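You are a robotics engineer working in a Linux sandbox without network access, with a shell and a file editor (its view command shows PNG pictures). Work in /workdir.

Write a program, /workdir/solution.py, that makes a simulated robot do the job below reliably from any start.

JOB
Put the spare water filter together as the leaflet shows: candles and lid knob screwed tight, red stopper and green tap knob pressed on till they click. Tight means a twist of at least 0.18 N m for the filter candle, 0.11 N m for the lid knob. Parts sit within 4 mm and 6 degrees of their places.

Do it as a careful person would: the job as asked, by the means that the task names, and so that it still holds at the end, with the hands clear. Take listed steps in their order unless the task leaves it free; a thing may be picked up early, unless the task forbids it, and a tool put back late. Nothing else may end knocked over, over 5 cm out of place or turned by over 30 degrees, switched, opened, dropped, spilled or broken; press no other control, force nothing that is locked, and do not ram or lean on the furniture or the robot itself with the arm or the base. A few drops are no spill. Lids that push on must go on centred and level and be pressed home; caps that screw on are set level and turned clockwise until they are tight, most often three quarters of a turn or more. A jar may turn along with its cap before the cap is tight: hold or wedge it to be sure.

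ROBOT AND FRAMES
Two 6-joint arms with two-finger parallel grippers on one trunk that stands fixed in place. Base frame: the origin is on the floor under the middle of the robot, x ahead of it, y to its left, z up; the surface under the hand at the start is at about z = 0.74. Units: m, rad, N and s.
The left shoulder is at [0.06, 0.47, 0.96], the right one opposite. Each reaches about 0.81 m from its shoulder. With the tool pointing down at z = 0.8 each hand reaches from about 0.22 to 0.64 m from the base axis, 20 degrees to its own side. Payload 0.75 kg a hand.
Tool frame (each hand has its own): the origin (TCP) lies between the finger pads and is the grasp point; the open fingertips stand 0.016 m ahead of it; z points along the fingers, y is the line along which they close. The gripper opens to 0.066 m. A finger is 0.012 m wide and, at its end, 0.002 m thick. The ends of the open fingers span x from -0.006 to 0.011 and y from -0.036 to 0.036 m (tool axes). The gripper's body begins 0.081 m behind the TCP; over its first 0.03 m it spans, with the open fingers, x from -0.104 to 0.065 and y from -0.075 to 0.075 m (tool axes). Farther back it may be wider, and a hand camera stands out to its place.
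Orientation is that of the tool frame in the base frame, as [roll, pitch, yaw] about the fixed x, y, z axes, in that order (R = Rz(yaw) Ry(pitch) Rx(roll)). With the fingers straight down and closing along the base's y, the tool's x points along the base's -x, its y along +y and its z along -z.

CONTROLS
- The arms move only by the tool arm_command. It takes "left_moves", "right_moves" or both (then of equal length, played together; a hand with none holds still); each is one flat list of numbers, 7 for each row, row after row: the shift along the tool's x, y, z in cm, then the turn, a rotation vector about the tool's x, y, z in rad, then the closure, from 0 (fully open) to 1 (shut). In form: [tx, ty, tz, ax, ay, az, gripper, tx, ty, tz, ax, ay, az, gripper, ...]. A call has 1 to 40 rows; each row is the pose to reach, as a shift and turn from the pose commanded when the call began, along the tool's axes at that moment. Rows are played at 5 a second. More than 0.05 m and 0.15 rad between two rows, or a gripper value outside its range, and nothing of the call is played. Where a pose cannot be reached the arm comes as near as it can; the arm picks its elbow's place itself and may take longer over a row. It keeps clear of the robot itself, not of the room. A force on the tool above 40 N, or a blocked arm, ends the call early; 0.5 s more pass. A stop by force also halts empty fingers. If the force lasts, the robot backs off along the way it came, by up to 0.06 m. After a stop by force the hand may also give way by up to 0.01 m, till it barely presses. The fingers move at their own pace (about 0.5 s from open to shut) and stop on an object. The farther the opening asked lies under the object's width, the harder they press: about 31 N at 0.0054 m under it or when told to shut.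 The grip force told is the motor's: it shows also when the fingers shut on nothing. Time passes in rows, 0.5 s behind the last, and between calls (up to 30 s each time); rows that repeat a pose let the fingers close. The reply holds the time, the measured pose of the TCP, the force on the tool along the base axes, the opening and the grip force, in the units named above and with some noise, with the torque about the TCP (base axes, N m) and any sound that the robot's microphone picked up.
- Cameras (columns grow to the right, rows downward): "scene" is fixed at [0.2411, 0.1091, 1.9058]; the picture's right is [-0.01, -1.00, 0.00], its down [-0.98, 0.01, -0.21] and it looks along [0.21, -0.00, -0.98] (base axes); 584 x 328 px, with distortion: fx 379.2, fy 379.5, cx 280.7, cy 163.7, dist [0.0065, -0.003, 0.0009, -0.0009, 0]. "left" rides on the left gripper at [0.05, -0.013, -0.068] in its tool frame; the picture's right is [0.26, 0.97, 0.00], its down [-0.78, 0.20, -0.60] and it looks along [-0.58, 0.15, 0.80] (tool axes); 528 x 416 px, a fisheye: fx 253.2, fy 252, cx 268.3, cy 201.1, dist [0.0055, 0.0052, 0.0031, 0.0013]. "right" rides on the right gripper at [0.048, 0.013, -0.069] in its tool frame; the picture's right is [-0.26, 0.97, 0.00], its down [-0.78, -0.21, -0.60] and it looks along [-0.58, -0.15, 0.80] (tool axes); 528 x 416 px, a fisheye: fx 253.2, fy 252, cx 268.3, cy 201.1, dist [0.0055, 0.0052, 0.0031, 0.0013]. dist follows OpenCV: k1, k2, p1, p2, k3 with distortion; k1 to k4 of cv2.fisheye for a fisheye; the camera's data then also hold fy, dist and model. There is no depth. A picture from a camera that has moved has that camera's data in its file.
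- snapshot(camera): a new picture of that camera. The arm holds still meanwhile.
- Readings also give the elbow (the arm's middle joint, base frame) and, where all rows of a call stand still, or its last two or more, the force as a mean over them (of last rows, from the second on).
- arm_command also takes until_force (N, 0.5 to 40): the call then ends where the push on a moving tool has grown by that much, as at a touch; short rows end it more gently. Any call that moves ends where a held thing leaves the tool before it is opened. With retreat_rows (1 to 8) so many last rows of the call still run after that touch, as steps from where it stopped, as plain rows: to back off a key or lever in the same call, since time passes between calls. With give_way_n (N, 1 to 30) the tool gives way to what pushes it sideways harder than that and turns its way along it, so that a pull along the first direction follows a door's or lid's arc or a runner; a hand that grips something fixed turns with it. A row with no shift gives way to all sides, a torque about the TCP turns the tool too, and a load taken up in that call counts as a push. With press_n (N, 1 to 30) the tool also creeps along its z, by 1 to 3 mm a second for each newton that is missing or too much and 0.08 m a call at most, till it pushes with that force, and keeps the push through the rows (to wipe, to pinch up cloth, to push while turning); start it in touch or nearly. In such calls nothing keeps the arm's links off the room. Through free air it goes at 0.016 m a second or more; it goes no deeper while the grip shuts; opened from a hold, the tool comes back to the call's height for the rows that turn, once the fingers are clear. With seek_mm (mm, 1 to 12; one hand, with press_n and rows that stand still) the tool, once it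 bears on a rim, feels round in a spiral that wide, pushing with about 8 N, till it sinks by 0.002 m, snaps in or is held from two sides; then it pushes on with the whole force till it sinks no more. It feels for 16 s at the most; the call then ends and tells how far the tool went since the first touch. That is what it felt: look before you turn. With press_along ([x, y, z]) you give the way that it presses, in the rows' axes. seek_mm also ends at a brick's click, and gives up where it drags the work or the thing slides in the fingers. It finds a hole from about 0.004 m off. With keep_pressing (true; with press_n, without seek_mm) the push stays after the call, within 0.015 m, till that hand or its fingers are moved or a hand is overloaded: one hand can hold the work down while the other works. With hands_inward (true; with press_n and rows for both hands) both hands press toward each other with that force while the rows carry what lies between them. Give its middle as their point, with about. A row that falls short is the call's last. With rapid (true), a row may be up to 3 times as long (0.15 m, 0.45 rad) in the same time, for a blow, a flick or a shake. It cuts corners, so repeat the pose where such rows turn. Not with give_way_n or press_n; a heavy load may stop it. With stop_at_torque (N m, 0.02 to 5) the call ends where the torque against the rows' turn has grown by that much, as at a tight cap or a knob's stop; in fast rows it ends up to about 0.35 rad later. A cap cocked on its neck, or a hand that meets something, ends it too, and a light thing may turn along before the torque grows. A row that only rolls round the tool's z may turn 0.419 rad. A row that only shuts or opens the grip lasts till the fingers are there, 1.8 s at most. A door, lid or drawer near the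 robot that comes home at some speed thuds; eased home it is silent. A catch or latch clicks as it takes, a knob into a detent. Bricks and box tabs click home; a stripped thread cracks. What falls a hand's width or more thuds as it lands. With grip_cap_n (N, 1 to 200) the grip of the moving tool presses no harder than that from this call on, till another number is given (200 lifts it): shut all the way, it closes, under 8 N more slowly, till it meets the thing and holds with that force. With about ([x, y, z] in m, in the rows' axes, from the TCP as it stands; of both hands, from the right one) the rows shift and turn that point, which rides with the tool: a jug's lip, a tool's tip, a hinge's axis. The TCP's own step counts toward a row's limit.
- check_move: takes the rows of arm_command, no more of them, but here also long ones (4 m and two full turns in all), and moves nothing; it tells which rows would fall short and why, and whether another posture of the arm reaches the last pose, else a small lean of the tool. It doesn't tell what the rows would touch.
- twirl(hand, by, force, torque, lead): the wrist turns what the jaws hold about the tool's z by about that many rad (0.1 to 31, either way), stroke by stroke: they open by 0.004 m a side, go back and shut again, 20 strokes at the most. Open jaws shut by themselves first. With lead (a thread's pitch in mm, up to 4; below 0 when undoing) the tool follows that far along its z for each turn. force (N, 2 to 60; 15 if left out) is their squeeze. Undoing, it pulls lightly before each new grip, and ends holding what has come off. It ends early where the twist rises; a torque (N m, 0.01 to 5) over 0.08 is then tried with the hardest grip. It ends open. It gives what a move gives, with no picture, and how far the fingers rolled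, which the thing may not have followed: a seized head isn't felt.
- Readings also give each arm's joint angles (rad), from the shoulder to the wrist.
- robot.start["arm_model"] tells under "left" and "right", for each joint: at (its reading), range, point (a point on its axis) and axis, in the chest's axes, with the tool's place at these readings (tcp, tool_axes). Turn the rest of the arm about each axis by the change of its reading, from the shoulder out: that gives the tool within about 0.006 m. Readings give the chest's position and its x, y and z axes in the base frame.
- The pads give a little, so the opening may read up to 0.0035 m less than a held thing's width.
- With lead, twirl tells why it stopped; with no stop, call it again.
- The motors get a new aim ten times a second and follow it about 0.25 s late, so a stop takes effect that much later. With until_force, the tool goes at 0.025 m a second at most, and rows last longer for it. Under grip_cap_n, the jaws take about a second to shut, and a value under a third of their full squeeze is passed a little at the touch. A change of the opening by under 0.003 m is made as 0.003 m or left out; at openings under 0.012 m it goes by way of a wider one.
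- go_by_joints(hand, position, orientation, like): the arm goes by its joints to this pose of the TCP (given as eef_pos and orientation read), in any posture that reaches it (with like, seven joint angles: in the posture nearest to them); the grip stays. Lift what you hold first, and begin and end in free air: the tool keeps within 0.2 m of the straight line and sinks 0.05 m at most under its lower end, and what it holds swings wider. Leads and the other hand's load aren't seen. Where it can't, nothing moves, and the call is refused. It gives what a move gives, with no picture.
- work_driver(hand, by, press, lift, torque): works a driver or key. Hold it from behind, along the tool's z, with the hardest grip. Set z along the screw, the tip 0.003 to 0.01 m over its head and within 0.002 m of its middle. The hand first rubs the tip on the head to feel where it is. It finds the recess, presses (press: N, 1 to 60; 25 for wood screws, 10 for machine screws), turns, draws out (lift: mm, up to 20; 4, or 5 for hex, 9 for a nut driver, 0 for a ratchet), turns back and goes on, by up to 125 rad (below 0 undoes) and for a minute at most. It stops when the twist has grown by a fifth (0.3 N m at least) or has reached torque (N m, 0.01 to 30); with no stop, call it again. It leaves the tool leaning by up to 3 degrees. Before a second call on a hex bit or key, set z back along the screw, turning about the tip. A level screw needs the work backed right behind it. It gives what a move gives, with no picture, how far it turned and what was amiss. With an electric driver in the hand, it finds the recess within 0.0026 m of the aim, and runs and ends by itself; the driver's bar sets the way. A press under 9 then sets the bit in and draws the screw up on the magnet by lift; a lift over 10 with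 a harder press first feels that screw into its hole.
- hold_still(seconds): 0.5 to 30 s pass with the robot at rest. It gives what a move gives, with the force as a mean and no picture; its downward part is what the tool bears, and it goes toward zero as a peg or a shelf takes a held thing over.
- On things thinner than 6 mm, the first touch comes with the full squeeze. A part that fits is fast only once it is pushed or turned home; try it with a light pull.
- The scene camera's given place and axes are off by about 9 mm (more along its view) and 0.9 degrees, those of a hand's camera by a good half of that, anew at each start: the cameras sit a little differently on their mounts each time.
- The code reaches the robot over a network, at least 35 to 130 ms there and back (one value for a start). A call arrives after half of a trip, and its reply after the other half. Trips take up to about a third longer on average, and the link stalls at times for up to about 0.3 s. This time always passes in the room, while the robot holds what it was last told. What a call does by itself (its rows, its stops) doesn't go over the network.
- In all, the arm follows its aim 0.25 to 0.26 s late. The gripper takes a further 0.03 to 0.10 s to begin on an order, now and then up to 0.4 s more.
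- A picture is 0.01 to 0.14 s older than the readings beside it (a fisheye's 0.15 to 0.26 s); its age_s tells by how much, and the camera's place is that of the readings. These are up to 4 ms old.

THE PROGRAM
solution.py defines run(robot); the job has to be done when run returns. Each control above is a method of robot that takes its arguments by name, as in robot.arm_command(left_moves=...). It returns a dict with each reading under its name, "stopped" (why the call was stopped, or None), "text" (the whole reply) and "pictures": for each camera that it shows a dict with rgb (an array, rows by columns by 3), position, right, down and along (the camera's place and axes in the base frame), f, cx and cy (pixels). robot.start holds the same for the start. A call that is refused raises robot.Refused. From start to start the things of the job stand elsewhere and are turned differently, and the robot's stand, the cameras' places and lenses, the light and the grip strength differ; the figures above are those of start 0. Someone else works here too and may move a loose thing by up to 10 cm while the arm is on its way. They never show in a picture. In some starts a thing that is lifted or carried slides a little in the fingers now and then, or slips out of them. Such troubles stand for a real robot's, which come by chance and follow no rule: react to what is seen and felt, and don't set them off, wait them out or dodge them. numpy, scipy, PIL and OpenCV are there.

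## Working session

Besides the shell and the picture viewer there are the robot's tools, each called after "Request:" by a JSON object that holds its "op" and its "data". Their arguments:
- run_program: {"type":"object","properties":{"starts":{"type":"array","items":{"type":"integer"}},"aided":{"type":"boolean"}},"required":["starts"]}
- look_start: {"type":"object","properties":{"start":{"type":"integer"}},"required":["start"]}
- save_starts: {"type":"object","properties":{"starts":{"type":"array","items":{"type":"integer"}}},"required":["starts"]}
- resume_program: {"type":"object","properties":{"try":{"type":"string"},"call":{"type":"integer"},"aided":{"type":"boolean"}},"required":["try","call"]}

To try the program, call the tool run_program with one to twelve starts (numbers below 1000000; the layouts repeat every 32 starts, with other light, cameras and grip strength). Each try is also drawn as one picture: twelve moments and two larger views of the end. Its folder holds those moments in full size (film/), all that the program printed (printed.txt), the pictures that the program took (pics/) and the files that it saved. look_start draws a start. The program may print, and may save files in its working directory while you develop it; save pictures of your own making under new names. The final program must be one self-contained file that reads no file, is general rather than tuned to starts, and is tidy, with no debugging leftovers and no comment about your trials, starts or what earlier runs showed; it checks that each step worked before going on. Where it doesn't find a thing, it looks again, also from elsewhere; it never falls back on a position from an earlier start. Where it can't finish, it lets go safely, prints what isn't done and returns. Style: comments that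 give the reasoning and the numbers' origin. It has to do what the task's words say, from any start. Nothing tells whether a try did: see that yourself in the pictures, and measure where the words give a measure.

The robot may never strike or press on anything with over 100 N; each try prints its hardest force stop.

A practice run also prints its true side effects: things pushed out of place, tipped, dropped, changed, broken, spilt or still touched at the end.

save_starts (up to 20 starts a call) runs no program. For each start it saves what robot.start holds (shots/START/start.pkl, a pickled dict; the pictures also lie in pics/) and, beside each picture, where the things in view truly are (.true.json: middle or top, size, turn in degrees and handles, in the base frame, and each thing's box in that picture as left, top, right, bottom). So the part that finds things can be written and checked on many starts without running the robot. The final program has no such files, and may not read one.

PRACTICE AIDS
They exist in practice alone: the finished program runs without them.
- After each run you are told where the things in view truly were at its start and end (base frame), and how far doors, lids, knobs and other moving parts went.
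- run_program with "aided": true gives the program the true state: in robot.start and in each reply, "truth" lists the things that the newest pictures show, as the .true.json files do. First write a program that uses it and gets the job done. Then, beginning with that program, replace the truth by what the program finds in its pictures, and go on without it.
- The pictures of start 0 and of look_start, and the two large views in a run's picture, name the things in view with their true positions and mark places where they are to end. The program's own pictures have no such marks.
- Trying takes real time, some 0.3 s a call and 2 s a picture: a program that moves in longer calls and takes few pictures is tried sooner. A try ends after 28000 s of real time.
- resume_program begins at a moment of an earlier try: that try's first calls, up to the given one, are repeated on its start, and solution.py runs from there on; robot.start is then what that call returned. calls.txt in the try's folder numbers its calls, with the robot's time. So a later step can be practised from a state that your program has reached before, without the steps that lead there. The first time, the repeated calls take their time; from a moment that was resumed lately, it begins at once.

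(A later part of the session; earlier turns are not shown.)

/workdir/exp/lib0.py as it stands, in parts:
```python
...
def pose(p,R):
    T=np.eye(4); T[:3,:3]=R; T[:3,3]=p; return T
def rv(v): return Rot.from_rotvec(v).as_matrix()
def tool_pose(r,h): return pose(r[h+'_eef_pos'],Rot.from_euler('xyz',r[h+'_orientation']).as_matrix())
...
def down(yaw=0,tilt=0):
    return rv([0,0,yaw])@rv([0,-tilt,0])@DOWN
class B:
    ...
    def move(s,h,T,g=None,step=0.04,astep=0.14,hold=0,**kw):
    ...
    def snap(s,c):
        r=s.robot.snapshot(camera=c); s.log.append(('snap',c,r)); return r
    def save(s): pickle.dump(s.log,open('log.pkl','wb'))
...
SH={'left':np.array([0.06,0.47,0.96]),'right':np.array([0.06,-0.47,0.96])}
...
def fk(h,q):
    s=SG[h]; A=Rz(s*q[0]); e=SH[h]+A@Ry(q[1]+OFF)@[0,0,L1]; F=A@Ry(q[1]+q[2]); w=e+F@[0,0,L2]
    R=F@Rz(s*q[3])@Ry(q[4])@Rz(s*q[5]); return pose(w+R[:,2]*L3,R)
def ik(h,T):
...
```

View /workdir/v/a.png

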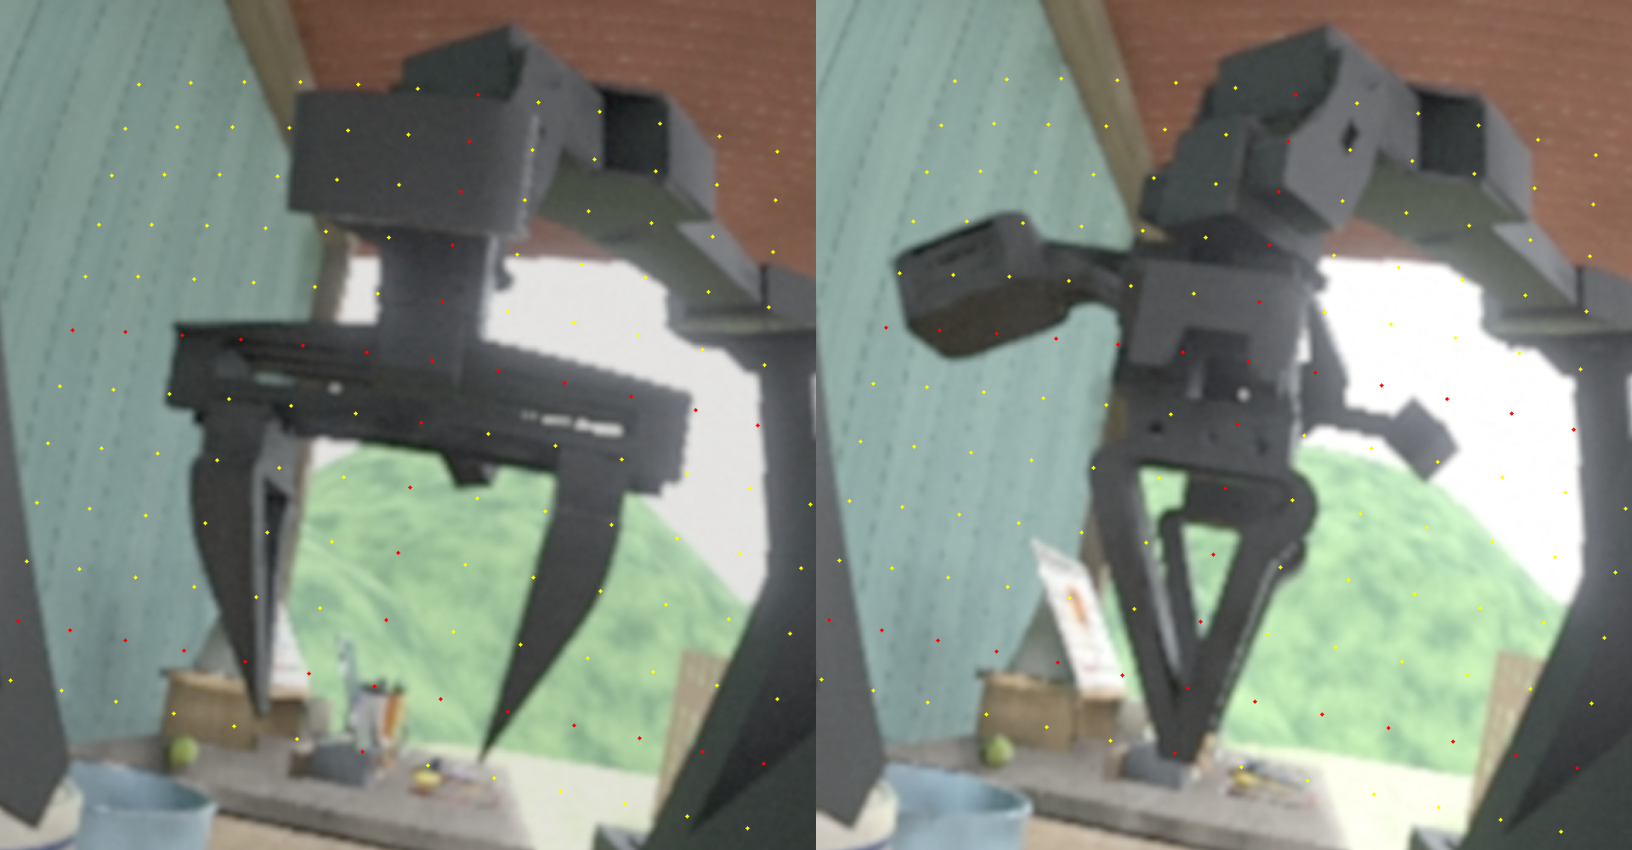

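```bash
cd /workdir
cat > exp/e4.py <<'E'
def run(robot):
    b=B(robot); h='right'
    x=np.array([0.3,0.,0.3,-1.5,2.1,-0.1,8.5,0.8,1.5,-2.2,-0.2,1.5]); Bs=pose(SH[h],np.eye(3))@pose(x[6:9]/1000,rv(x[9:]/1000))@pose(-SH[h],np.eye(3)); o=np.radians(x[:6])
    rd=lambda T: fk(h,ik(h,np.linalg.inv(Bs)@T)-o)
    b.move('left',pose([0.3,0.5,1.05],down(0)))
    T=pose([0.40,-0.15,0.92],down(0.7)); b.move(h,T)
    def err(r,T): 
        M=tool_pose(r,h); return f"t{r['time']:.1f} {((M-T)[:3,3]*1000).round(1)} q{((ik(h,M)-ik(h,T))*1000).round(1)} F{r[h+'_wrist_force']}"
    print(err(b.r,T))
    for s in (0.5,0.5,1,2,5): print('hold',err(robot.hold_still(seconds=s),T))
    for ax in range(3):
        for d in (1,2,3,4,3,2,1,0,-1,-2):
            U=T.copy(); U[ax,3]+=d*0.001; b.move(h,U); print(ax,d,err(b.r,T))
        b.move(h,T)
    c=np.array([0.535,-0.123,0.86]); az=np.arctan2(*(c-SH[h])[1::-1]); p=c-0.075*np.array([np.cos(az),np.sin(az),0])
    R=down(az-np.pi/2)
    tr=lambda: [(t['centre'],t['yaw'],t['tilt']) for t in b.r['truth'] if t['name']=='filter crock']
    b.move(h,rd(pose(p+[0,0,0.05],R)),g=0.5); b.move(h,rd(pose(p-[0,0,0.025],R)),step=0.015); print(b.r[h+'_wrist_force'],tr())
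    b.move(h,b.cmd[h],g=1,hold=4); print(b.r[h+'_grip_width'],b.r[h+'_finger_force'],b.r[h+'_wrist_force'],tr()); b.snap(h)
    for dz in (0.01,0.02,0.04,0.06):
        b.move(h,rd(pose(p+[0,0,dz-0.025],R)),step=0.01,hold=2); print(dz,b.r[h+'_grip_width'],b.r[h+'_wrist_force'],b.r[h+'_torque'],tr(),err(b.r,b.cmd[h]))
    b.snap(h); b.snap('scene')
    b.move(h,rd(pose(p+[-0.03,0.02,-0.023],R)),step=0.01,hold=2); print(tr())
    b.move(h,rd(pose(p+[-0.06,0.04,-0.023],R)),step=0.01,hold=2); print(tr(),b.r[h+'_wrist_force'])
    b.move(h,b.cmd[h],g=0.5,hold=3); b.move(h,rd(pose(p+[-0.06,0.04,0.08],R))); print(tr())
    b.save()
E
cat exp/lib0.py exp/e4.py > solution.py
```

```text
(no output)
```

Request:
{"op": "run_program", "data": {"starts": [8], "aided": true}}

```text
start 8: the program ran to its end; ended at 63 s after 54 calls; force stops 0; side effects: none; picture: runs/007_start8/film.png
truly, at the start (base frame, m): filter crock middle [0.509, -0.121, 0.8], turned -94.0 degrees; mineral cartridge middle [0.535, 0.242, 0.778], turned -12.0 degrees; filter collar middle [0.503, 0.108, 0.75], turned -90.0 degrees; upper chamber middle [0.526, -0.309, 0.787], turned 3.0 degrees; filter lid middle [0.32, 0.092, 0.762], turned 87.0 degrees; candle seal middle [0.53, -0.534, 0.745], turned 127.0 degrees; candle seal middle [0.537, -0.438, 0.745], turned -96.0 degrees; tap knob middle [0.357, -0.072, 0.75], turned -53.0 degrees; blanking stopper middle [0.263, -0.562, 0.749], turned 63.0 degrees; lid knob middle [0.425, 0.329, 0.751], turned -36.0 degrees; filter candle middle [0.407, -0.45, 0.757], turned 154.0 degrees; filter candle middle [0.347, -0.257, 0.757], turned 69.0 degrees; candle holder middle [0.32, -0.435, 0.748], turned -90.0 degrees;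 water filter leaflet middle [0.709, 0.201, 0.873], turned -87.0 degrees; mug middle [0.77, -0.52, 0.787], turned 110.0 degrees
truly, at the end (base frame, m): filter crock middle [0.474, -0.119, 0.8], turned -111.0 degrees; mineral cartridge middle [0.535, 0.242, 0.778], turned -12.0 degrees; filter collar middle [0.503, 0.108, 0.75], turned -90.0 degrees; upper chamber middle [0.526, -0.309, 0.787], turned 3.0 degrees; filter lid middle [0.32, 0.092, 0.762], turned 87.0 degrees; candle seal middle [0.53, -0.534, 0.745], turned 127.0 degrees; candle seal middle [0.537, -0.438, 0.745], turned -96.0 degrees; tap knob middle [0.357, -0.072, 0.75], turned -53.0 degrees; lid knob middle [0.425, 0.329, 0.751], turned -36.0 degrees; filter candle middle [0.407, -0.45, 0.757], turned 154.0 degrees; filter candle middle [0.347, -0.257, 0.757], turned 69.0 degrees; candle holder middle [0.32, -0.435, 0.748], turned -90.0 degrees; water filter leaflet middle [0.709, 0.201, 0.873], turned -87.0 degrees
.6  4. ] F[2.1, 1.8, 0.4]
1 1 t26.3 [ 1.1 -1.2 -1.3] q[ 0.1  4.9 -3.4 -8.7  4.   4. ] F[-0.4, -0.9, -0.6]
1 2 t27.1 [ 1.1 -1.1 -1.3] q[ 0.2  5.1 -3.7 -8.7  4.1  4.1] F[-1.5, -1.4, 0.2]
1 3 t27.9 [ 0.9 -0.6 -1.1] q[ 1.3  4.2 -3.  -8.8  2.3  5.3] F[-2.3, -2.8, -1.2]
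1 4 t28.7 [ 0.4  0.4 -0.7] q[ 3.6  4.9 -5.5 -8.8  4.1  6.6] F[-2.9, -1.6, -0.8]
1 3 t29.5 [ 0.5  0.5 -0.6] q[ 3.6  5.3 -6.5 -8.8  4.7  6.6] F[-2.4, -2.4, -0.3]
1 2 t30.2 [ 0.6  0.6 -0.5] q[ 3.6  5.6 -7.4 -8.8  5.3  6.6] F[-1.0, -1.4, 0.6]
1 1 t31.0 [ 0.6  0.6 -0.5] q[ 3.6  5.6 -7.4 -8.8  5.3  6.6] F[-0.3, 0.5, -0.3]
1 0 t31.8 [ 0.6  0.6 -0.6] q[ 3.6  5.7 -7.2 -8.8  5.   6.6] F[0.0, 1.5, 0.8]
1 -1 t32.6 [ 0.4  0.4 -1.1] q[ 3.6  5.3 -4.8 -8.8  3.   6.6] F[2.4, 1.7, 0.9]
1 -2 t33.4 [ 0.1 -0.8 -2.2] q[ 2.1  5.6 -1.4 -8.5  3.3  5. ] F[2.3, 2.8, -0.1]
2 1 t34.9 [ 0.3 -1.2 -2.2] q[ 1.2  5.2 -0.7 -8.5  3.   4.1] F[-0.7, -0.4, -0.8]
2 2 t35.8 [ 0.1 -1.3 -2.1] q[ 1.3  5.7 -1.9 -8.4  5.7  4.1] F[-1.5, -0.6, -0.2]
2 3 t36.5 [ 0.1 -1.3 -1.9] q[ 1.3  5.5 -2.3 -8.4  6.3  4.1] F[-0.9, -1.1, -1.2]
2 4 t37.3 [-0.1 -1.6 -1.8] q[ 1.1  4.9 -1.6 -8.4  7.2  3.9] F[0.0, 0.0, -0.9]
2 3 t38.1 [-0.1 -1.5 -1.6] q[ 1.2  4.9 -2.4 -8.4  7.9  4. ] F[-1.0, -0.6, -0.6]
2 2 t38.9 [ 0.  -1.9 -1.6] q[ 0.5  4.2 -1.3 -8.4  7.5  3.3] F[-1.2, -0.1, -0.7]
2 1 t39.7 [ 0.1 -1.8 -1.5] q[ 0.5  4.6 -2.2 -8.4  8.1  3.3] F[-0.8, 0.1, -0.4]
2 0 t40.5 [ 0.1 -1.7 -1.4] q[ 0.7  3.4 -0.6 -8.5  5.7  3.5] F[-1.0, 0.4, 0.0]
2 -1 t41.3 [ 0.5 -1.4 -1.4] q[ 0.6  4.4 -2.2 -8.5  5.3  3.4] F[0.0, -0.5, 0.0]
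2 -2 t42.0 [ 1.2 -0.5 -1.5] q[ 0.2  4.8 -2.6 -6.8  0.2  2.6] F[0.0, 0.5, 0.1]
[-0.1, 0.0, 1.6] [([0.509, -0.121, 0.8], -94.0, 0)]
0.0066 31.7 [-0.3, 1.2, 7.7] [([0.51, -0.12, 0.8], -94.0, 0)]
0.01 0.0066 [1.9, 1.2, -7.3] [0.11, -0.19, -0.01] [([0.509, -0.121, 0.8], -94.0, 0)] t50.9 [ 0.3 -0.  -4.8] q[ 0.3  8.2  2.2 -1.7 -9.5  5.8] F[1.9, 1.2, -7.3]
0.02 0.0066 [1.8, 1.1, -10.2] [0.12, -0.31, -0.02] [([0.505, -0.123, 0.801], -94.0, 0)] t52.4 [ -2.4  -2.1 -13.9] q[-0.1 23.2  7.1 -1.3 -8.3  3.3] F[1.8, 1.1, -10.2]
0.04 0.0066 [1.6, 1.1, -11.8] [-0.04, 0.02, 0.02] [([0.501, -0.127, 0.805], -94.0, 3)] t54.0 [ -5.3  -4.6 -26.8] q[ 0.1 46.4 10.8 -3.3 -4.   2.7] F[1.6, 1.1, -11.8]
0.06 0.0069 [3.3, 2.5, -14.0] [-0.16, 0.23, 0.0] [([0.497, -0.13, 0.811], -94.0, 7)] t55.6 [ -7.3  -6.  -37.9] q[ 0.2 67.5 11.8 -3.1  1.9  3.4] F[3.3, 2.5, -14.0]
[([0.491, -0.119, 0.8], -100.0, 0)]
[([0.489, -0.12, 0.8], -104.0, 0)] [8.5, -6.4, 6.0]
[([0.474, -0.119, 0.8], -111.0, 0)]
```

```bash
cd /workdir; head -18 runs/007_start8/printed.txt; cat runs/007_start8/calls.txt | tail -5; python3 -c "
import pickle
L=pickle.load(open('runs/007_start8/log.pkl','rb'))
for e in L[-8:]:
    if e[0]=='move': print(e[2][:3,3],e[3]['right_eef_pos'],e[3]['right_wrist_force'],e[3]['stopped'])
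"
```

```text
t5.0 [-2.2 -2.2  0.9] q[ 3.4 -7.5  9.1 -8.6  3.9  9.3] F[-2.9, -1.9, -0.2]
hold t6.1 [-1.8 -1.9  1. ] q[ 3.2 -6.   6.3 -8.6  5.2  6.1] F[-2.5, -2.5, -0.2]
hold t7.2 [-1.7 -1.6  1. ] q[ 3.6 -6.4  7.  -8.8  3.   6.6] F[-2.9, -2.3, 0.7]
hold t8.8 [-1.5 -1.5  1.1] q[ 3.5 -5.8  5.6 -8.8  3.7  6.4] F[-1.8, -2.9, 0.4]
hold t11.3 [-1.2 -1.4  1.2] q[ 3.2 -6.3  6.  -8.9  1.7  6.2] F[-2.8, -0.8, 0.3]
hold t16.9 [-0.7 -1.   1.3] q[ 3.1 -4.3  2.4 -8.9  3.3  6.1] F[-1.9, -0.6, -0.3]
0 1 t17.7 [ 0.  -1.1  1.2] q[ 2.  -3.4  1.3 -9.   2.5  5. ] F[-3.8, -2.5, -0.4]
0 2 t18.5 [ 0.6 -1.2  0.3] q[ 0.9 -0.6 -0.1 -8.9  2.1  3.9] F[-2.2, -2.9, -0.6]
0 3 t19.3 [ 1.4 -1.6  0.5] q[-0.9  0.2 -2.1 -8.9  3.3  2.1] F[-2.5, -2.9, -0.5]
0 4 t20.1 [ 2.2 -0.6  0.2] q[-0.5  4.1 -7.3 -9.   3.7  2.5] F[-3.0, -2.3, -0.4]
0 3 t20.8 [ 2.3 -0.5  0.3] q[-0.5  4.4 -8.2 -9.   4.3  2.5] F[-2.6, -2.8, -0.3]
0 2 t21.6 [ 2.4 -0.4  0.3] q[-0.5  4.9 -9.  -9.   4.6  2.5] F[-0.7, -1.6, 0.9]
0 1 t22.4 [ 2.4 -0.4  0.3] q[-0.5  4.9 -9.  -9.   4.6  2.5] F[-0.9, -0.5, 0.1]
0 0 t23.2 [ 2.3 -0.4  0.2] q[-0.3  4.8 -8.4 -9.   4.2  2.7] F[2.0, 0.5, 0.5]
0 -1 t24.0 [ 2.2 -0.5  0. ] q[-0.3  4.5 -7.3 -9.   3.3  2.7] F[1.7, 1.3, 1.0]
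0 -2 t24.8 [ 1.2 -1.1 -1.2] q[ 0.1  5.2 -4.3 -8.7  4.6  4. ] F[2.1, 1.8, 0.4]
1 1 t26.3 [ 1.1 -1.2 -1.3] q[ 0.1  4.9 -3.4 -8.7  4.   4. ] F[-0.4, -0.9, -0.6]
1 2 t27.1 [ 1.1 -1.1 -1.3] q[ 0.2  5.1 -3.7 -8.7  4.1  4.1] F[-1.5, -1.4, 0.2]
50 55.7 s snapshot
51 58.1 s arm_command
52 60.0 s arm_command
53 61.5 s arm_command
54 62.7 s arm_command
[ 0.47223545 -0.16140658  0.87582525] [0.4669, -0.166, 0.849] [1.6, 1.1, -11.8] None
[ 0.47211835 -0.16142486  0.895852  ] [0.4648, -0.1674, 0.858] [3.3, 2.5, -14.0] None
[ 0.44204063 -0.14093522  0.83779553] [0.4513, -0.1549, 0.8409] [-3.7, -7.0, 11.7] None
[ 0.41155846 -0.12049223  0.83782953] [0.4452, -0.1527, 0.8413] [8.5, -6.4, 6.0] None
[ 0.41155846 -0.12049223  0.83782953] [0.4237, -0.1304, 0.84] [4.1, -1.4, 2.0] None
[ 0.41090628 -0.12063646  0.94098413] [0.4107, -0.1231, 0.9269] [-0.6, -0.1, -0.8] None
```

View /workdir/runs/007_start8/film.png

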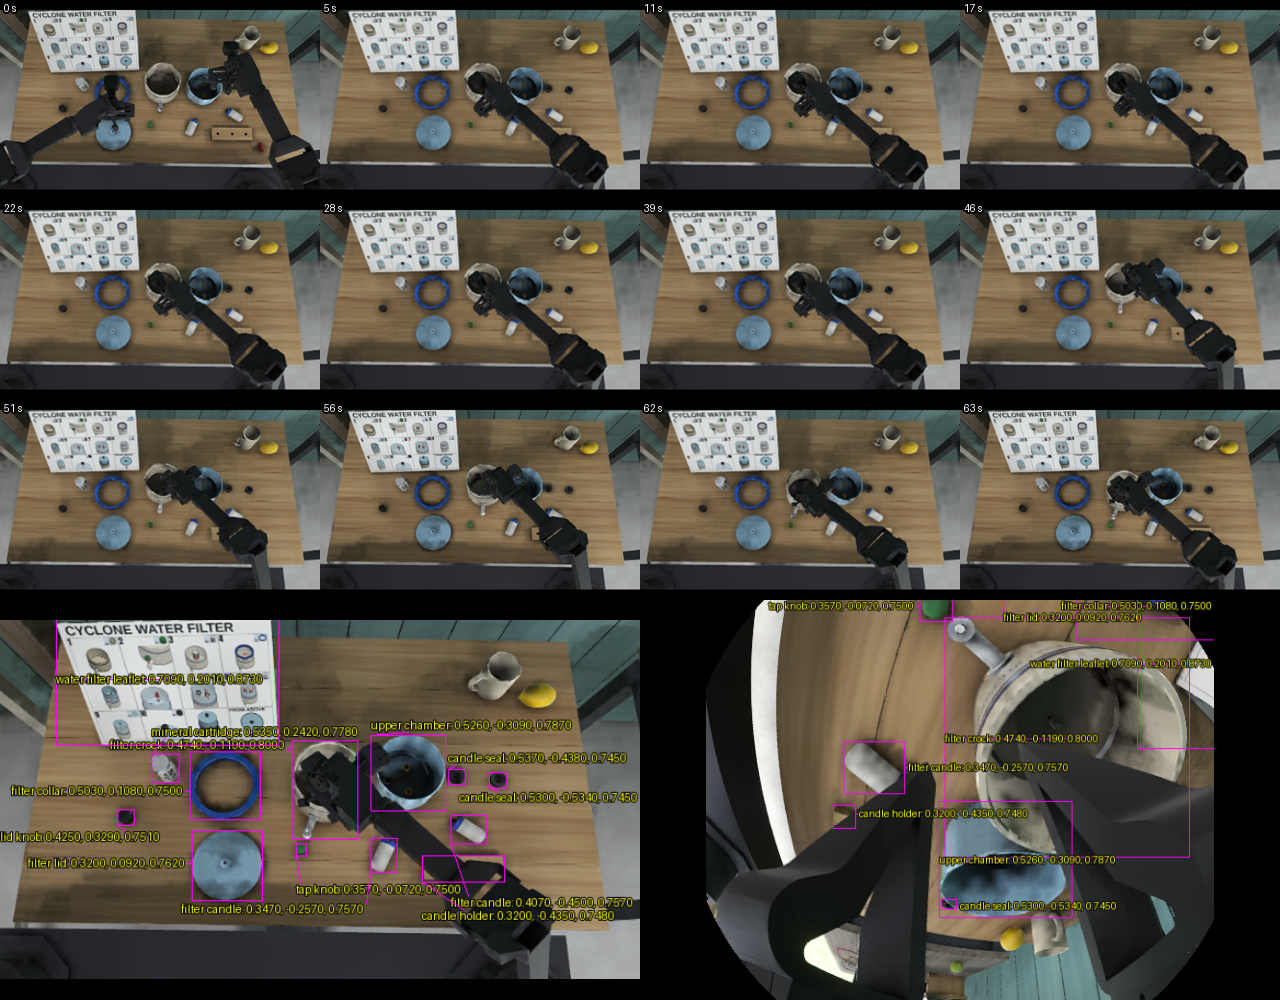

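```bash
cd /workdir; ls; wc -l exp/*.py
```

```text
crops.py
exp
mont.py
pics
runs
shots
solution.py
start0
truth.py
v
   24 exp/col.py
   20 exp/e1.py
   38 exp/e2.py
   29 exp/e3.py
   26 exp/e4.py
   55 exp/lib0.py
   10 exp/t1.py
   15 exp/t2.py
   48 exp/t3.py
   46 exp/t4.py
   12 exp/t5.py
   38 exp/t6.py
   20 exp/t7.py
   14 exp/t8.py
   31 exp/t9.py
  175 exp/vis0.py
  601 total
```

```bash
cd /workdir; cat exp/lib0.py; cat exp/vis0.py
```

```text
import numpy as np, cv2, pickle, time, os
from scipy.spatial.transform import Rotation as Rot
np.set_printoptions(precision=4,suppress=True,linewidth=160)
def pose(p,R):
    T=np.eye(4); T[:3,:3]=R; T[:3,3]=p; return T
def rv(v): return Rot.from_rotvec(v).as_matrix()
def tool_pose(r,h): return pose(r[h+'_eef_pos'],Rot.from_euler('xyz',r[h+'_orientation']).as_matrix())
def cam_pose(p): 
    R=np.stack([p['right'],p['down'],p['along']],1); u,_,vt=np.linalg.svd(R); return pose(p['position'],u@vt)
DOWN=np.diag([-1.,1,-1])
def down(yaw=0,tilt=0):
    return rv([0,0,yaw])@rv([0,-tilt,0])@DOWN
class B:
    def __init__(s,robot):
        s.robot=robot; s.r=robot.start; s.cmd={h:tool_pose(s.r,h) for h in ('left','right')}; s.g={'left':0.,'right':0.}; s.log=[]
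        s.X={h:np.linalg.inv(s.cmd[h])@cam_pose(s.r['pictures'][h]) for h in s.cmd} if 'left' in s.r['pictures'] and 'right' in s.r['pictures'] else {}
        s.log.append(('start',s.r))
    def T(s,h): return tool_pose(s.r,h)
    def move(s,h,T,g=None,step=0.04,astep=0.14,hold=0,**kw):
        D=np.linalg.inv(s.cmd[h])@T; t=D[:3,3]; a=Rot.from_matrix(D[:3,:3]).as_rotvec()
        n=max(1,int(np.ceil(max(np.linalg.norm(t)/step,np.linalg.norm(a)/astep))))
        if g is not None: s.g[h]=g
        rows=[]
        for i in list(range(1,n+1))+[n]*hold: rows+=list(t*100*i/n)+list(a*i/n)+[s.g[h]]
        s.r=s.robot.arm_command(**{h+'_moves':[float(x) for x in rows]},**kw); s.cmd[h]=T.copy()
        s.log.append(('move',h,T.copy(),s.r))
        if s.r['stopped']: print('STOP',s.r['stopped'])
        return s.r
    def joints(s,h,T,**kw):
        s.r=s.robot.go_by_joints(hand=h,position=[float(x) for x in T[:3,3]],orientation=[float(x) for x in Rot.from_matrix(T[:3,:3]).as_euler('xyz')],**kw); s.cmd[h]=T.copy()
        s.log.append(('joints',h,T.copy(),s.r)); return s.r
    def snap(s,c):
        r=s.robot.snapshot(camera=c); s.log.append(('snap',c,r)); return r
    def save(s): pickle.dump(s.log,open('log.pkl','wb'))
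    def truth(s,name): return [t for t in s.robot.start['truth'] if t['name']==name]
L1,L2,L3,OFF=0.3059,0.3,0.1997,0.1974
SH={'left':np.array([0.06,0.47,0.96]),'right':np.array([0.06,-0.47,0.96])}
SG={'left':-1,'right':1}
LIM=np.array([[-3.054,3.054],[-1.815,1.2217],[0.035,3.106],[-3.054,3.054],[-1.8326,2.199],[-3.054,3.054]])
def Rx(a): return rv([a,0,0])
def Ry(a): return rv([0,a,0])
def Rz(a): return rv([0,0,a])
def fk(h,q):
    s=SG[h]; A=Rz(s*q[0]); e=SH[h]+A@Ry(q[1]+OFF)@[0,0,L1]; F=A@Ry(q[1]+q[2]); w=e+F@[0,0,L2]
    R=F@Rz(s*q[3])@Ry(q[4])@Rz(s*q[5]); return pose(w+R[:,2]*L3,R)
def ik(h,T):
    s=SG[h]; w=T[:3,3]-T[:3,2]*L3-SH[h]; d=np.linalg.norm(w)
    if d>L1+L2-1e-4: return None
    a=np.arctan2(w[1],w[0]); el=np.arctan2(np.hypot(w[0],w[1]),w[2])
    u=el-np.arccos((L1*L1+d*d-L2*L2)/(2*L1*d)); f=el+np.arccos((L2*L2+d*d-L1*L1)/(2*L2*d))
    M=(Rz(a)@Ry(f)).T@T[:3,:3]; e=Rot.from_matrix(M).as_euler('ZYZ')
    q=np.array([s*a,u-OFF,f-u+OFF,s*e[0],e[1],s*e[2]])
    if (q<LIM[:,0]).any() or (q>LIM[:,1]).any(): return None
    return q
def q6(r,h): return np.delete(np.array(r[h+'_joint angles']),2)
from scipy.optimize import least_squares
def inv(T):
    U=np.eye(4); U[:3,:3]=T[:3,:3].T; U[:3,3]=-T[:3,:3].T@T[:3,3]; return U
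def app(T,P): return np.asarray(P)@T[:3,:3].T+T[:3,3]
def delta(x): return pose(x[:3],rv(x[3:6]))
def undelta(T): return np.r_[T[:3,3],Rot.from_matrix(T[:3,:3]).as_rotvec()]
class View:
    def __init__(s,p):
        s.p=p; s.rgb=cv2.GaussianBlur(p['rgb'].astype(np.float32),(0,0),0.7); s.C=cam_pose(p)
        l=np.log(s.rgb+6); s.u=l[...,0]-l[...,1]; s.v=l[...,2]-l[...,1]; s.l=l.mean(2)
        m=(s.u-s.v>0.35)&(s.l>3.8)&(s.u>0.05)&(s.u<0.35)
        if m.sum()>3000: s.u=s.u-(np.median(s.u[m])-0.17); s.v=s.v-(np.median(s.v[m])+0.31); s.l=s.l-(np.median(s.l[m])-4.62)
        s.cache={}; s.mask=None
    def project(s,P):
        p=s.p; k=p['dist']; r=np.hypot(P[...,0],P[...,1])+1e-12; t=np.arctan2(r,P[...,2]); t2=t*t
        d=t*(1+t2*(k[0]+t2*(k[1]+t2*(k[2]+t2*k[3]))))/r
        return np.stack([p['f']*d*P[...,0]+p['cx'],p['fy']*d*P[...,1]+p['cy']],-1)
    def rays(s,px):
        p=s.p; k=p['dist']; px=np.asarray(px,float); x=(px[...,0]-p['cx'])/p['f']; y=(px[...,1]-p['cy'])/p['fy']; d=np.hypot(x,y)+1e-12; t=d
        for _ in range(6): t2=t*t; t=d/(1+t2*(k[0]+t2*(k[1]+t2*(k[2]+t2*k[3]))))
        return np.stack([np.sin(t)*x/d,np.sin(t)*y/d,np.cos(t)],-1)
    def like(s,c):
        if c not in s.cache:
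            u,v,l=s.u,s.v,s.l
            sg=lambda x: np.clip(0.5+0.5*x,0,1)
            mn=lambda *a: np.minimum.reduce(a)
            s.cache[c]={
             'sky':lambda: mn(sg((v-0.0)/0.06),sg((-u-0.08)/0.05),sg((0.45-v)/0.08),sg((l-3.9)/0.2)),
             'blue':lambda: sg((v-0.25)/0.2),
             'cream':lambda: mn(sg((v+0.21)/0.06),sg((l-4.1)/0.2),sg((u+0.12)/0.05)),
             'white':lambda: mn(sg((v+0.17)/0.08),sg((l-4.1)/0.2),sg((u+0.12)/0.05)),
             'candle':lambda: np.maximum(s.like('white'),s.like('blue')),
             'black':lambda: mn(sg((4.15-l)/0.2),sg((v+0.26)/0.08)),
             'finger':lambda: mn(sg((4.6-l)/0.2),sg((v+0.16)/0.08),sg((u+0.2)/0.06),sg((0.25-v)/0.08)),
             'red':lambda: sg((u-0.5)/0.2),
             'green':lambda: mn(sg((-u-0.15)/0.2),sg((-v-0.2)/0.1)),
            }[c]().astype(np.float32)
        return s.cache[c]
def blocked(prof,P,c,eps=0.0012):
    D=c-P; L=np.linalg.norm(D,axis=1); D=D/L[:,None]; hit=np.zeros(len(P),bool)
    with np.errstate(all='ignore'):
      for (r0,z0),(r1,z1) in zip(prof[:-1],prof[1:]):
        if abs(z1-z0)<1e-9:
            t=(z0-P[:,2])/D[:,2]; r=np.hypot(*(P[:,:2]+t[:,None]*D[:,:2]).T)
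            hit|=(t>eps)&(t<L)&(r>min(r0,r1))&(r<max(r0,r1))
        else:
            k=(r1-r0)/(z1-z0); e=r0+k*(P[:,2]-z0)
            a=D[:,0]**2+D[:,1]**2-(k*D[:,2])**2; b=P[:,0]*D[:,0]+P[:,1]*D[:,1]-e*k*D[:,2]; cc=P[:,0]**2+P[:,1]**2-e*e
            q=np.sqrt(b*b-a*cc)
            for t in ((-b-q)/a,(-b+q)/a):
                z=P[:,2]+t*D[:,2]; hit|=(t>eps)&(t<L)&(z>min(z0,z1))&(z<max(z0,z1))
    return hit
def outline(prof,c,gap):
    """points, outward normals (perpendicular to the ray), vertex index, fraction; c = eye in the part's frame"""
    prof=np.asarray(prof,float); d=np.diff(prof,axis=0); n=np.c_[d[:,1],-d[:,0]]/np.linalg.norm(d,axis=1)[:,None]
    closed=np.allclose(prof[0],prof[-1]); P=[];N=[];I=[]
    for i in range(0 if closed else 1,len(prof)-1):
        r,z=prof[i]
        if r<=0 or d[i-1,0]*d[i,1]-d[i-1,1]*d[i,0]<=0: continue
        a=np.linspace(0,2*np.pi,int(np.clip(2*np.pi*r/gap,12,120)),endpoint=False); e=np.c_[np.cos(a),np.sin(a),0*a]
        p=e*r+[0,0,z]; w=c-p; n0=e*n[i-1,0]+[0,0,n[i-1,1]]; n1=e*n[i,0]+[0,0,n[i,1]]
        k=((n0*w).sum(1)>0)!=((n1*w).sum(1)>0)
        m=np.cross(np.c_[-e[:,1],e[:,0],0*a],w); m/=np.linalg.norm(m,axis=1)[:,None]; m*=np.sign((m*(n0+n1)).sum(1))[:,None]
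        P.append(p[k]);N.append(m[k]);I.append(np.full(k.sum(),float(i)))
    rho=np.hypot(c[0],c[1])+1e-9; az=np.arctan2(c[1],c[0])
    for i in range(len(d)):
        if n[i,0]<0.1: continue
        co=(prof[i,0]-n[i,1]*(c[2]-prof[i,1])/n[i,0])/rho
        if abs(co)>=1: continue
        m=max(1,int(np.linalg.norm(d[i])/gap)); f=(np.arange(m)+0.5)/m
        for a in (az+np.arccos(co),az-np.arccos(co)):
            e=np.array([np.cos(a),np.sin(a),0]); rz=prof[i]+f[:,None]*d[i]
            P.append(rz[:,:1]*e+rz[:,1:]*[0,0,1]); N.append(np.tile(e*n[i,0]+[0,0,n[i,1]],(m,1))); I.append(i+f)
    P,N,I=np.vstack(P),np.vstack(N),np.concatenate(I)
    k=~blocked(prof,P+N*0.0006,c)
    return P[k],N[k],I[k]
def sample(img,px): return cv2.remap(img,px[...,0].astype(np.float32),px[...,1].astype(np.float32),cv2.INTER_LINEAR,borderMode=cv2.BORDER_REPLICATE)
def edges(V,Pc,Nc,colour,R):
    """for camera-frame outline points: measured pixel, image normal, ok"""
    px=V.project(Pc); w=Pc/np.linalg.norm(Pc,axis=1)[:,None]
    t=V.project(Pc+np.cross(w,Nc)*1e-4)-px; n=np.c_[t[:,1],-t[:,0]]; n/=np.linalg.norm(n,axis=1)[:,None]
    n*=np.sign(((V.project(Pc+Nc*1e-4)-px)*n).sum(1))[:,None]
    s=np.arange(-R-4,R+4.01,0.5); G=px[:,None]+s[None,:,None]*n[:,None]
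    L=sample(V.like(colour),G); cs=np.cumsum(np.c_[np.zeros(len(L)),L],1); j=np.arange(8,len(s)-8)
    step=((cs[:,j]-cs[:,j-6])-(cs[:,j+7]-cs[:,j+1]))/6
    b=np.argmax(step*(1-0.3*(s[j]/R)**2),1); rows=np.arange(len(L)); ok=step[rows,b]>0.45; b=j[b]
    C=sample(V.rgb,G)[rows[:,None],b[:,None]+np.arange(-8,9)]
    dirn=C[:,2:5].mean(1)-C[:,12:15].mean(1); f=(C*dirn[:,None]).sum(2); g=np.maximum(f[:,:-2]-f[:,2:],0)[:,2:-2]
    g=np.maximum(g-0.5*g.max(1,keepdims=True),0); off=(g*np.arange(-5,6)).sum(1)/(g.sum(1)+1e-6)*0.5
    q=px+(s[b]+off)[:,None]*n
    h,wd=V.l.shape; ok&=(q[:,0]>4)&(q[:,0]<wd-5)&(q[:,1]>4)&(q[:,1]<h-5)&(np.hypot(*(q-[V.p['cx'],V.p['cy']]).T)<270)
    if V.mask is not None: ok&=(sample(V.mask,q[None])[0]<0.01)&(sample(V.mask,px[None])[0]<0.5)
    return q,n,ok
mm=lambda *a: np.array(a,float)/1000
PROF={
 'filter crock':(mm((0,0),(76,0),(78,3),(78,120),(0,120)),'cream'),
 'upper chamber':(mm((0,0),(60,0),(60,10),(72,10),(75,95),(0,95)),'sky'),
 'filter lid':(mm((0,0),(70,0),(70,8),(77,8),(77,12),(13,18),(13,34),(0,34)),'sky'),
 'filter collar':(mm((62,0),(70,0),(70,8),(81,8),(81,20),(62,20),(62,0)),'blue'),
 'mineral cartridge':(mm((0,0),(22,0),(22,76),(0,76)),'white'),
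 'candle seal':(mm((10,0),(18,0),(18,10),(10,10),(10,0)),'black'),
 'tap knob':(mm((0,0),(12,0),(12,20),(0,20)),'green'),
 'lid knob':(mm((0,0),(16,0),(16,22),(0,22)),'black'),
}
def true_pose(t):
    T=pose([t['centre'][0],t['centre'][1],t['foot_top_z'][0]],Rz(np.radians(t['yaw'])))
    if t['name']=='filter crock': T[:3,3]+=T[:3,1]*0.026
    return T
def world_edges(V,C,things,R,gap=0.004):
    out=[]
    for k,(name,T) in enumerate(things):
        prof,col=PROF[name]; c=app(inv(T),C[:3,3]); P,N,I=outline(prof,c,max(gap*np.linalg.norm(c)/0.2,0.002)); Pw=app(T,P); Nw=N@T[:3,:3].T
        vis=np.ones(len(P),bool)
        for k2,(n2,T2) in enumerate(things):
            if k2!=k: vis&=~blocked(PROF[n2][0],app(inv(T2),Pw),app(inv(T2),C[:3,3]))
        Pc=app(inv(C),Pw); vis&=Pc[:,2]/np.linalg.norm(Pc,axis=1)>0.4
        if vis.sum()<3: continue
        q,n,ok=edges(V,Pc[vis],(Nw@C[:3,:3])[vis],col,R)
        out.append(dict(k=k,name=name,P=P[vis],Pw=Pw[vis],I=I[vis],q=q,n=n,ok=ok))
    return out
def fit_camera(V,things,C,Rs=(25,15,8,4,3)):
    C0=C.copy()
    for R in Rs:
        E=world_edges(V,C,things,R)
        P,q,n=[np.vstack([e[a][e['ok']] for e in E]) for a in ('Pw','q','n')]
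        f=lambda x: np.r_[((V.project(app(inv(C@delta(x)),P))-q)*n).sum(1),undelta(inv(C0)@C@delta(x))/[.01,.01,.01,.05,.05,.05]*0.3]
        r=least_squares(f,np.zeros(6),loss='cauchy',f_scale=max(0.7,R/5),x_scale=0.01); C=C@delta(r.x)
    return C,E,r
def draw(V,C,E,S=2):
    im=cv2.resize(V.p['rgb'],None,fx=S,fy=S,interpolation=cv2.INTER_CUBIC)
    for e in E:
        for a,b,o in zip(V.project(app(inv(C),e['Pw'])),e['q'],e['ok']):
            cv2.circle(im,tuple(np.round((a*S+(S-1)/2)*8).astype(int)),6,(255,0,0),-1,cv2.LINE_AA,3)
            if o: cv2.circle(im,tuple(np.round((b*S+(S-1)/2)*8).astype(int)),6,(0,255,0),-1,cv2.LINE_AA,3)
    return im[::-1,::-1]
def sheet(ims,cols,out='v/a.png',f=1):
    while len(ims)%cols: ims=ims+[ims[0]*0]
    W=np.vstack([np.hstack(ims[i:i+cols]) for i in range(0,len(ims),cols)])
    if f!=1: W=cv2.resize(W,None,fx=f,fy=f,interpolation=cv2.INTER_AREA)
    cv2.imwrite(out,W[...,::-1])
MOUNT={}
def finger_sections(F,width,side,n=3):
    z=np.interp(np.arange(0,len(F)-1+1e-9,1/n),np.arange(len(F)),F[:,0]); G=np.stack([np.interp(-z,-F[:,0],F[:,k]) for k in range(5)],1)
    return np.stack([np.c_[G[:,a],side*(G[:,b]+width/2),G[:,0]] for a,b in ((1,3),(2,3),(2,4),(1,4))],1)
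def finger_mask(V,X,F,width):
    m=np.zeros(V.l.shape,np.uint8); Xi=inv(X)
    for side in (1,-1):
        S=finger_sections(F,width,side); f=np.linspace(0,1,4,endpoint=False)[:,None,None,None]
        ring=(S*(1-f)+np.roll(S,-1,1)*f).transpose(1,2,0,3).reshape(len(S),-1,3); px=np.round(V.project(app(Xi,ring))*16).astype(np.int32)
        for a,b in zip(px[:-1],px[1:]):
            for k in range(len(a)): cv2.fillConvexPoly(m,cv2.convexHull(np.array([a[k],a[k-1],b[k],b[k-1]])),1,8,4)
    return m
def finger_edges(F,width):
    P=[];D=[]
    for side in (1,-1):
        S=finger_sections(F,width,side,6)
        P.append(((S[1:]+S[:-1])/2).reshape(-1,3)); D.append((S[1:]-S[:-1]).reshape(-1,3))
        f=np.linspace(0.2,0.8,5)[:,None]; P.append(S[0,0]*(1-f)+S[0,1]*f); D.append(np.tile(S[0,1]-S[0,0],(5,1)))
    return np.vstack(P),np.vstack(D)
def finger_obs(V,X,F,width,R):
    P,D=finger_edges(F,width); Xi=inv(X); Pc=app(Xi,P); Dc=D@Xi[:3,:3].T; N=np.cross(Dc,Pc); N/=np.linalg.norm(N,axis=1)[:,None]
    m=finger_mask(V,X,F,width).astype(np.float32); d=np.linalg.norm(Pc,axis=1)[:,None]
    a=sample(m,V.project(Pc+N*d*0.01)[None])[0]; b=sample(m,V.project(Pc-N*d*0.01)[None])[0]
    idx=np.where(abs(a-b)>0.9)[0]; N=N*np.sign(b-a)[:,None]
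    q,n,ok=edges(V,Pc[idx],N[idx],'finger',R)
    return idx,q,n,ok
FING=mm((15.1,-0.8,9.4,-0.1,0),(5.2,-4.7,12,1.1,3.5),(-14.9,-10.7,15.5,2.4,13.4),(-38.6,-19.1,20.6,4.7,22.5),(-46.8,-21.9,28.1,5.4,23.7),(-53.4,-24.3,28.7,6.1,24.3),(-63,-20,22,7,26),(-81,-20,20,7,27))
def load_views(run):
    L=pickle.load(open(f'runs/{run}/log.pkl','rb')); out=[]; r=L[0][1]; prev=r
    for i,e in enumerate(L):
        if e[0]=='snap': out.append(dict(i=i,h=e[1],p=e[2]['pictures'][e[1]],r=r,prev=prev))
        else: prev=r; r=e[-1]
    return L,out
def jac(V,Pc,n):
    p0=V.project(Pc); return np.stack([((V.project(Pc+e*1e-6)-p0)*n).sum(1)/1e-6 for e in np.eye(3)],1),p0
```

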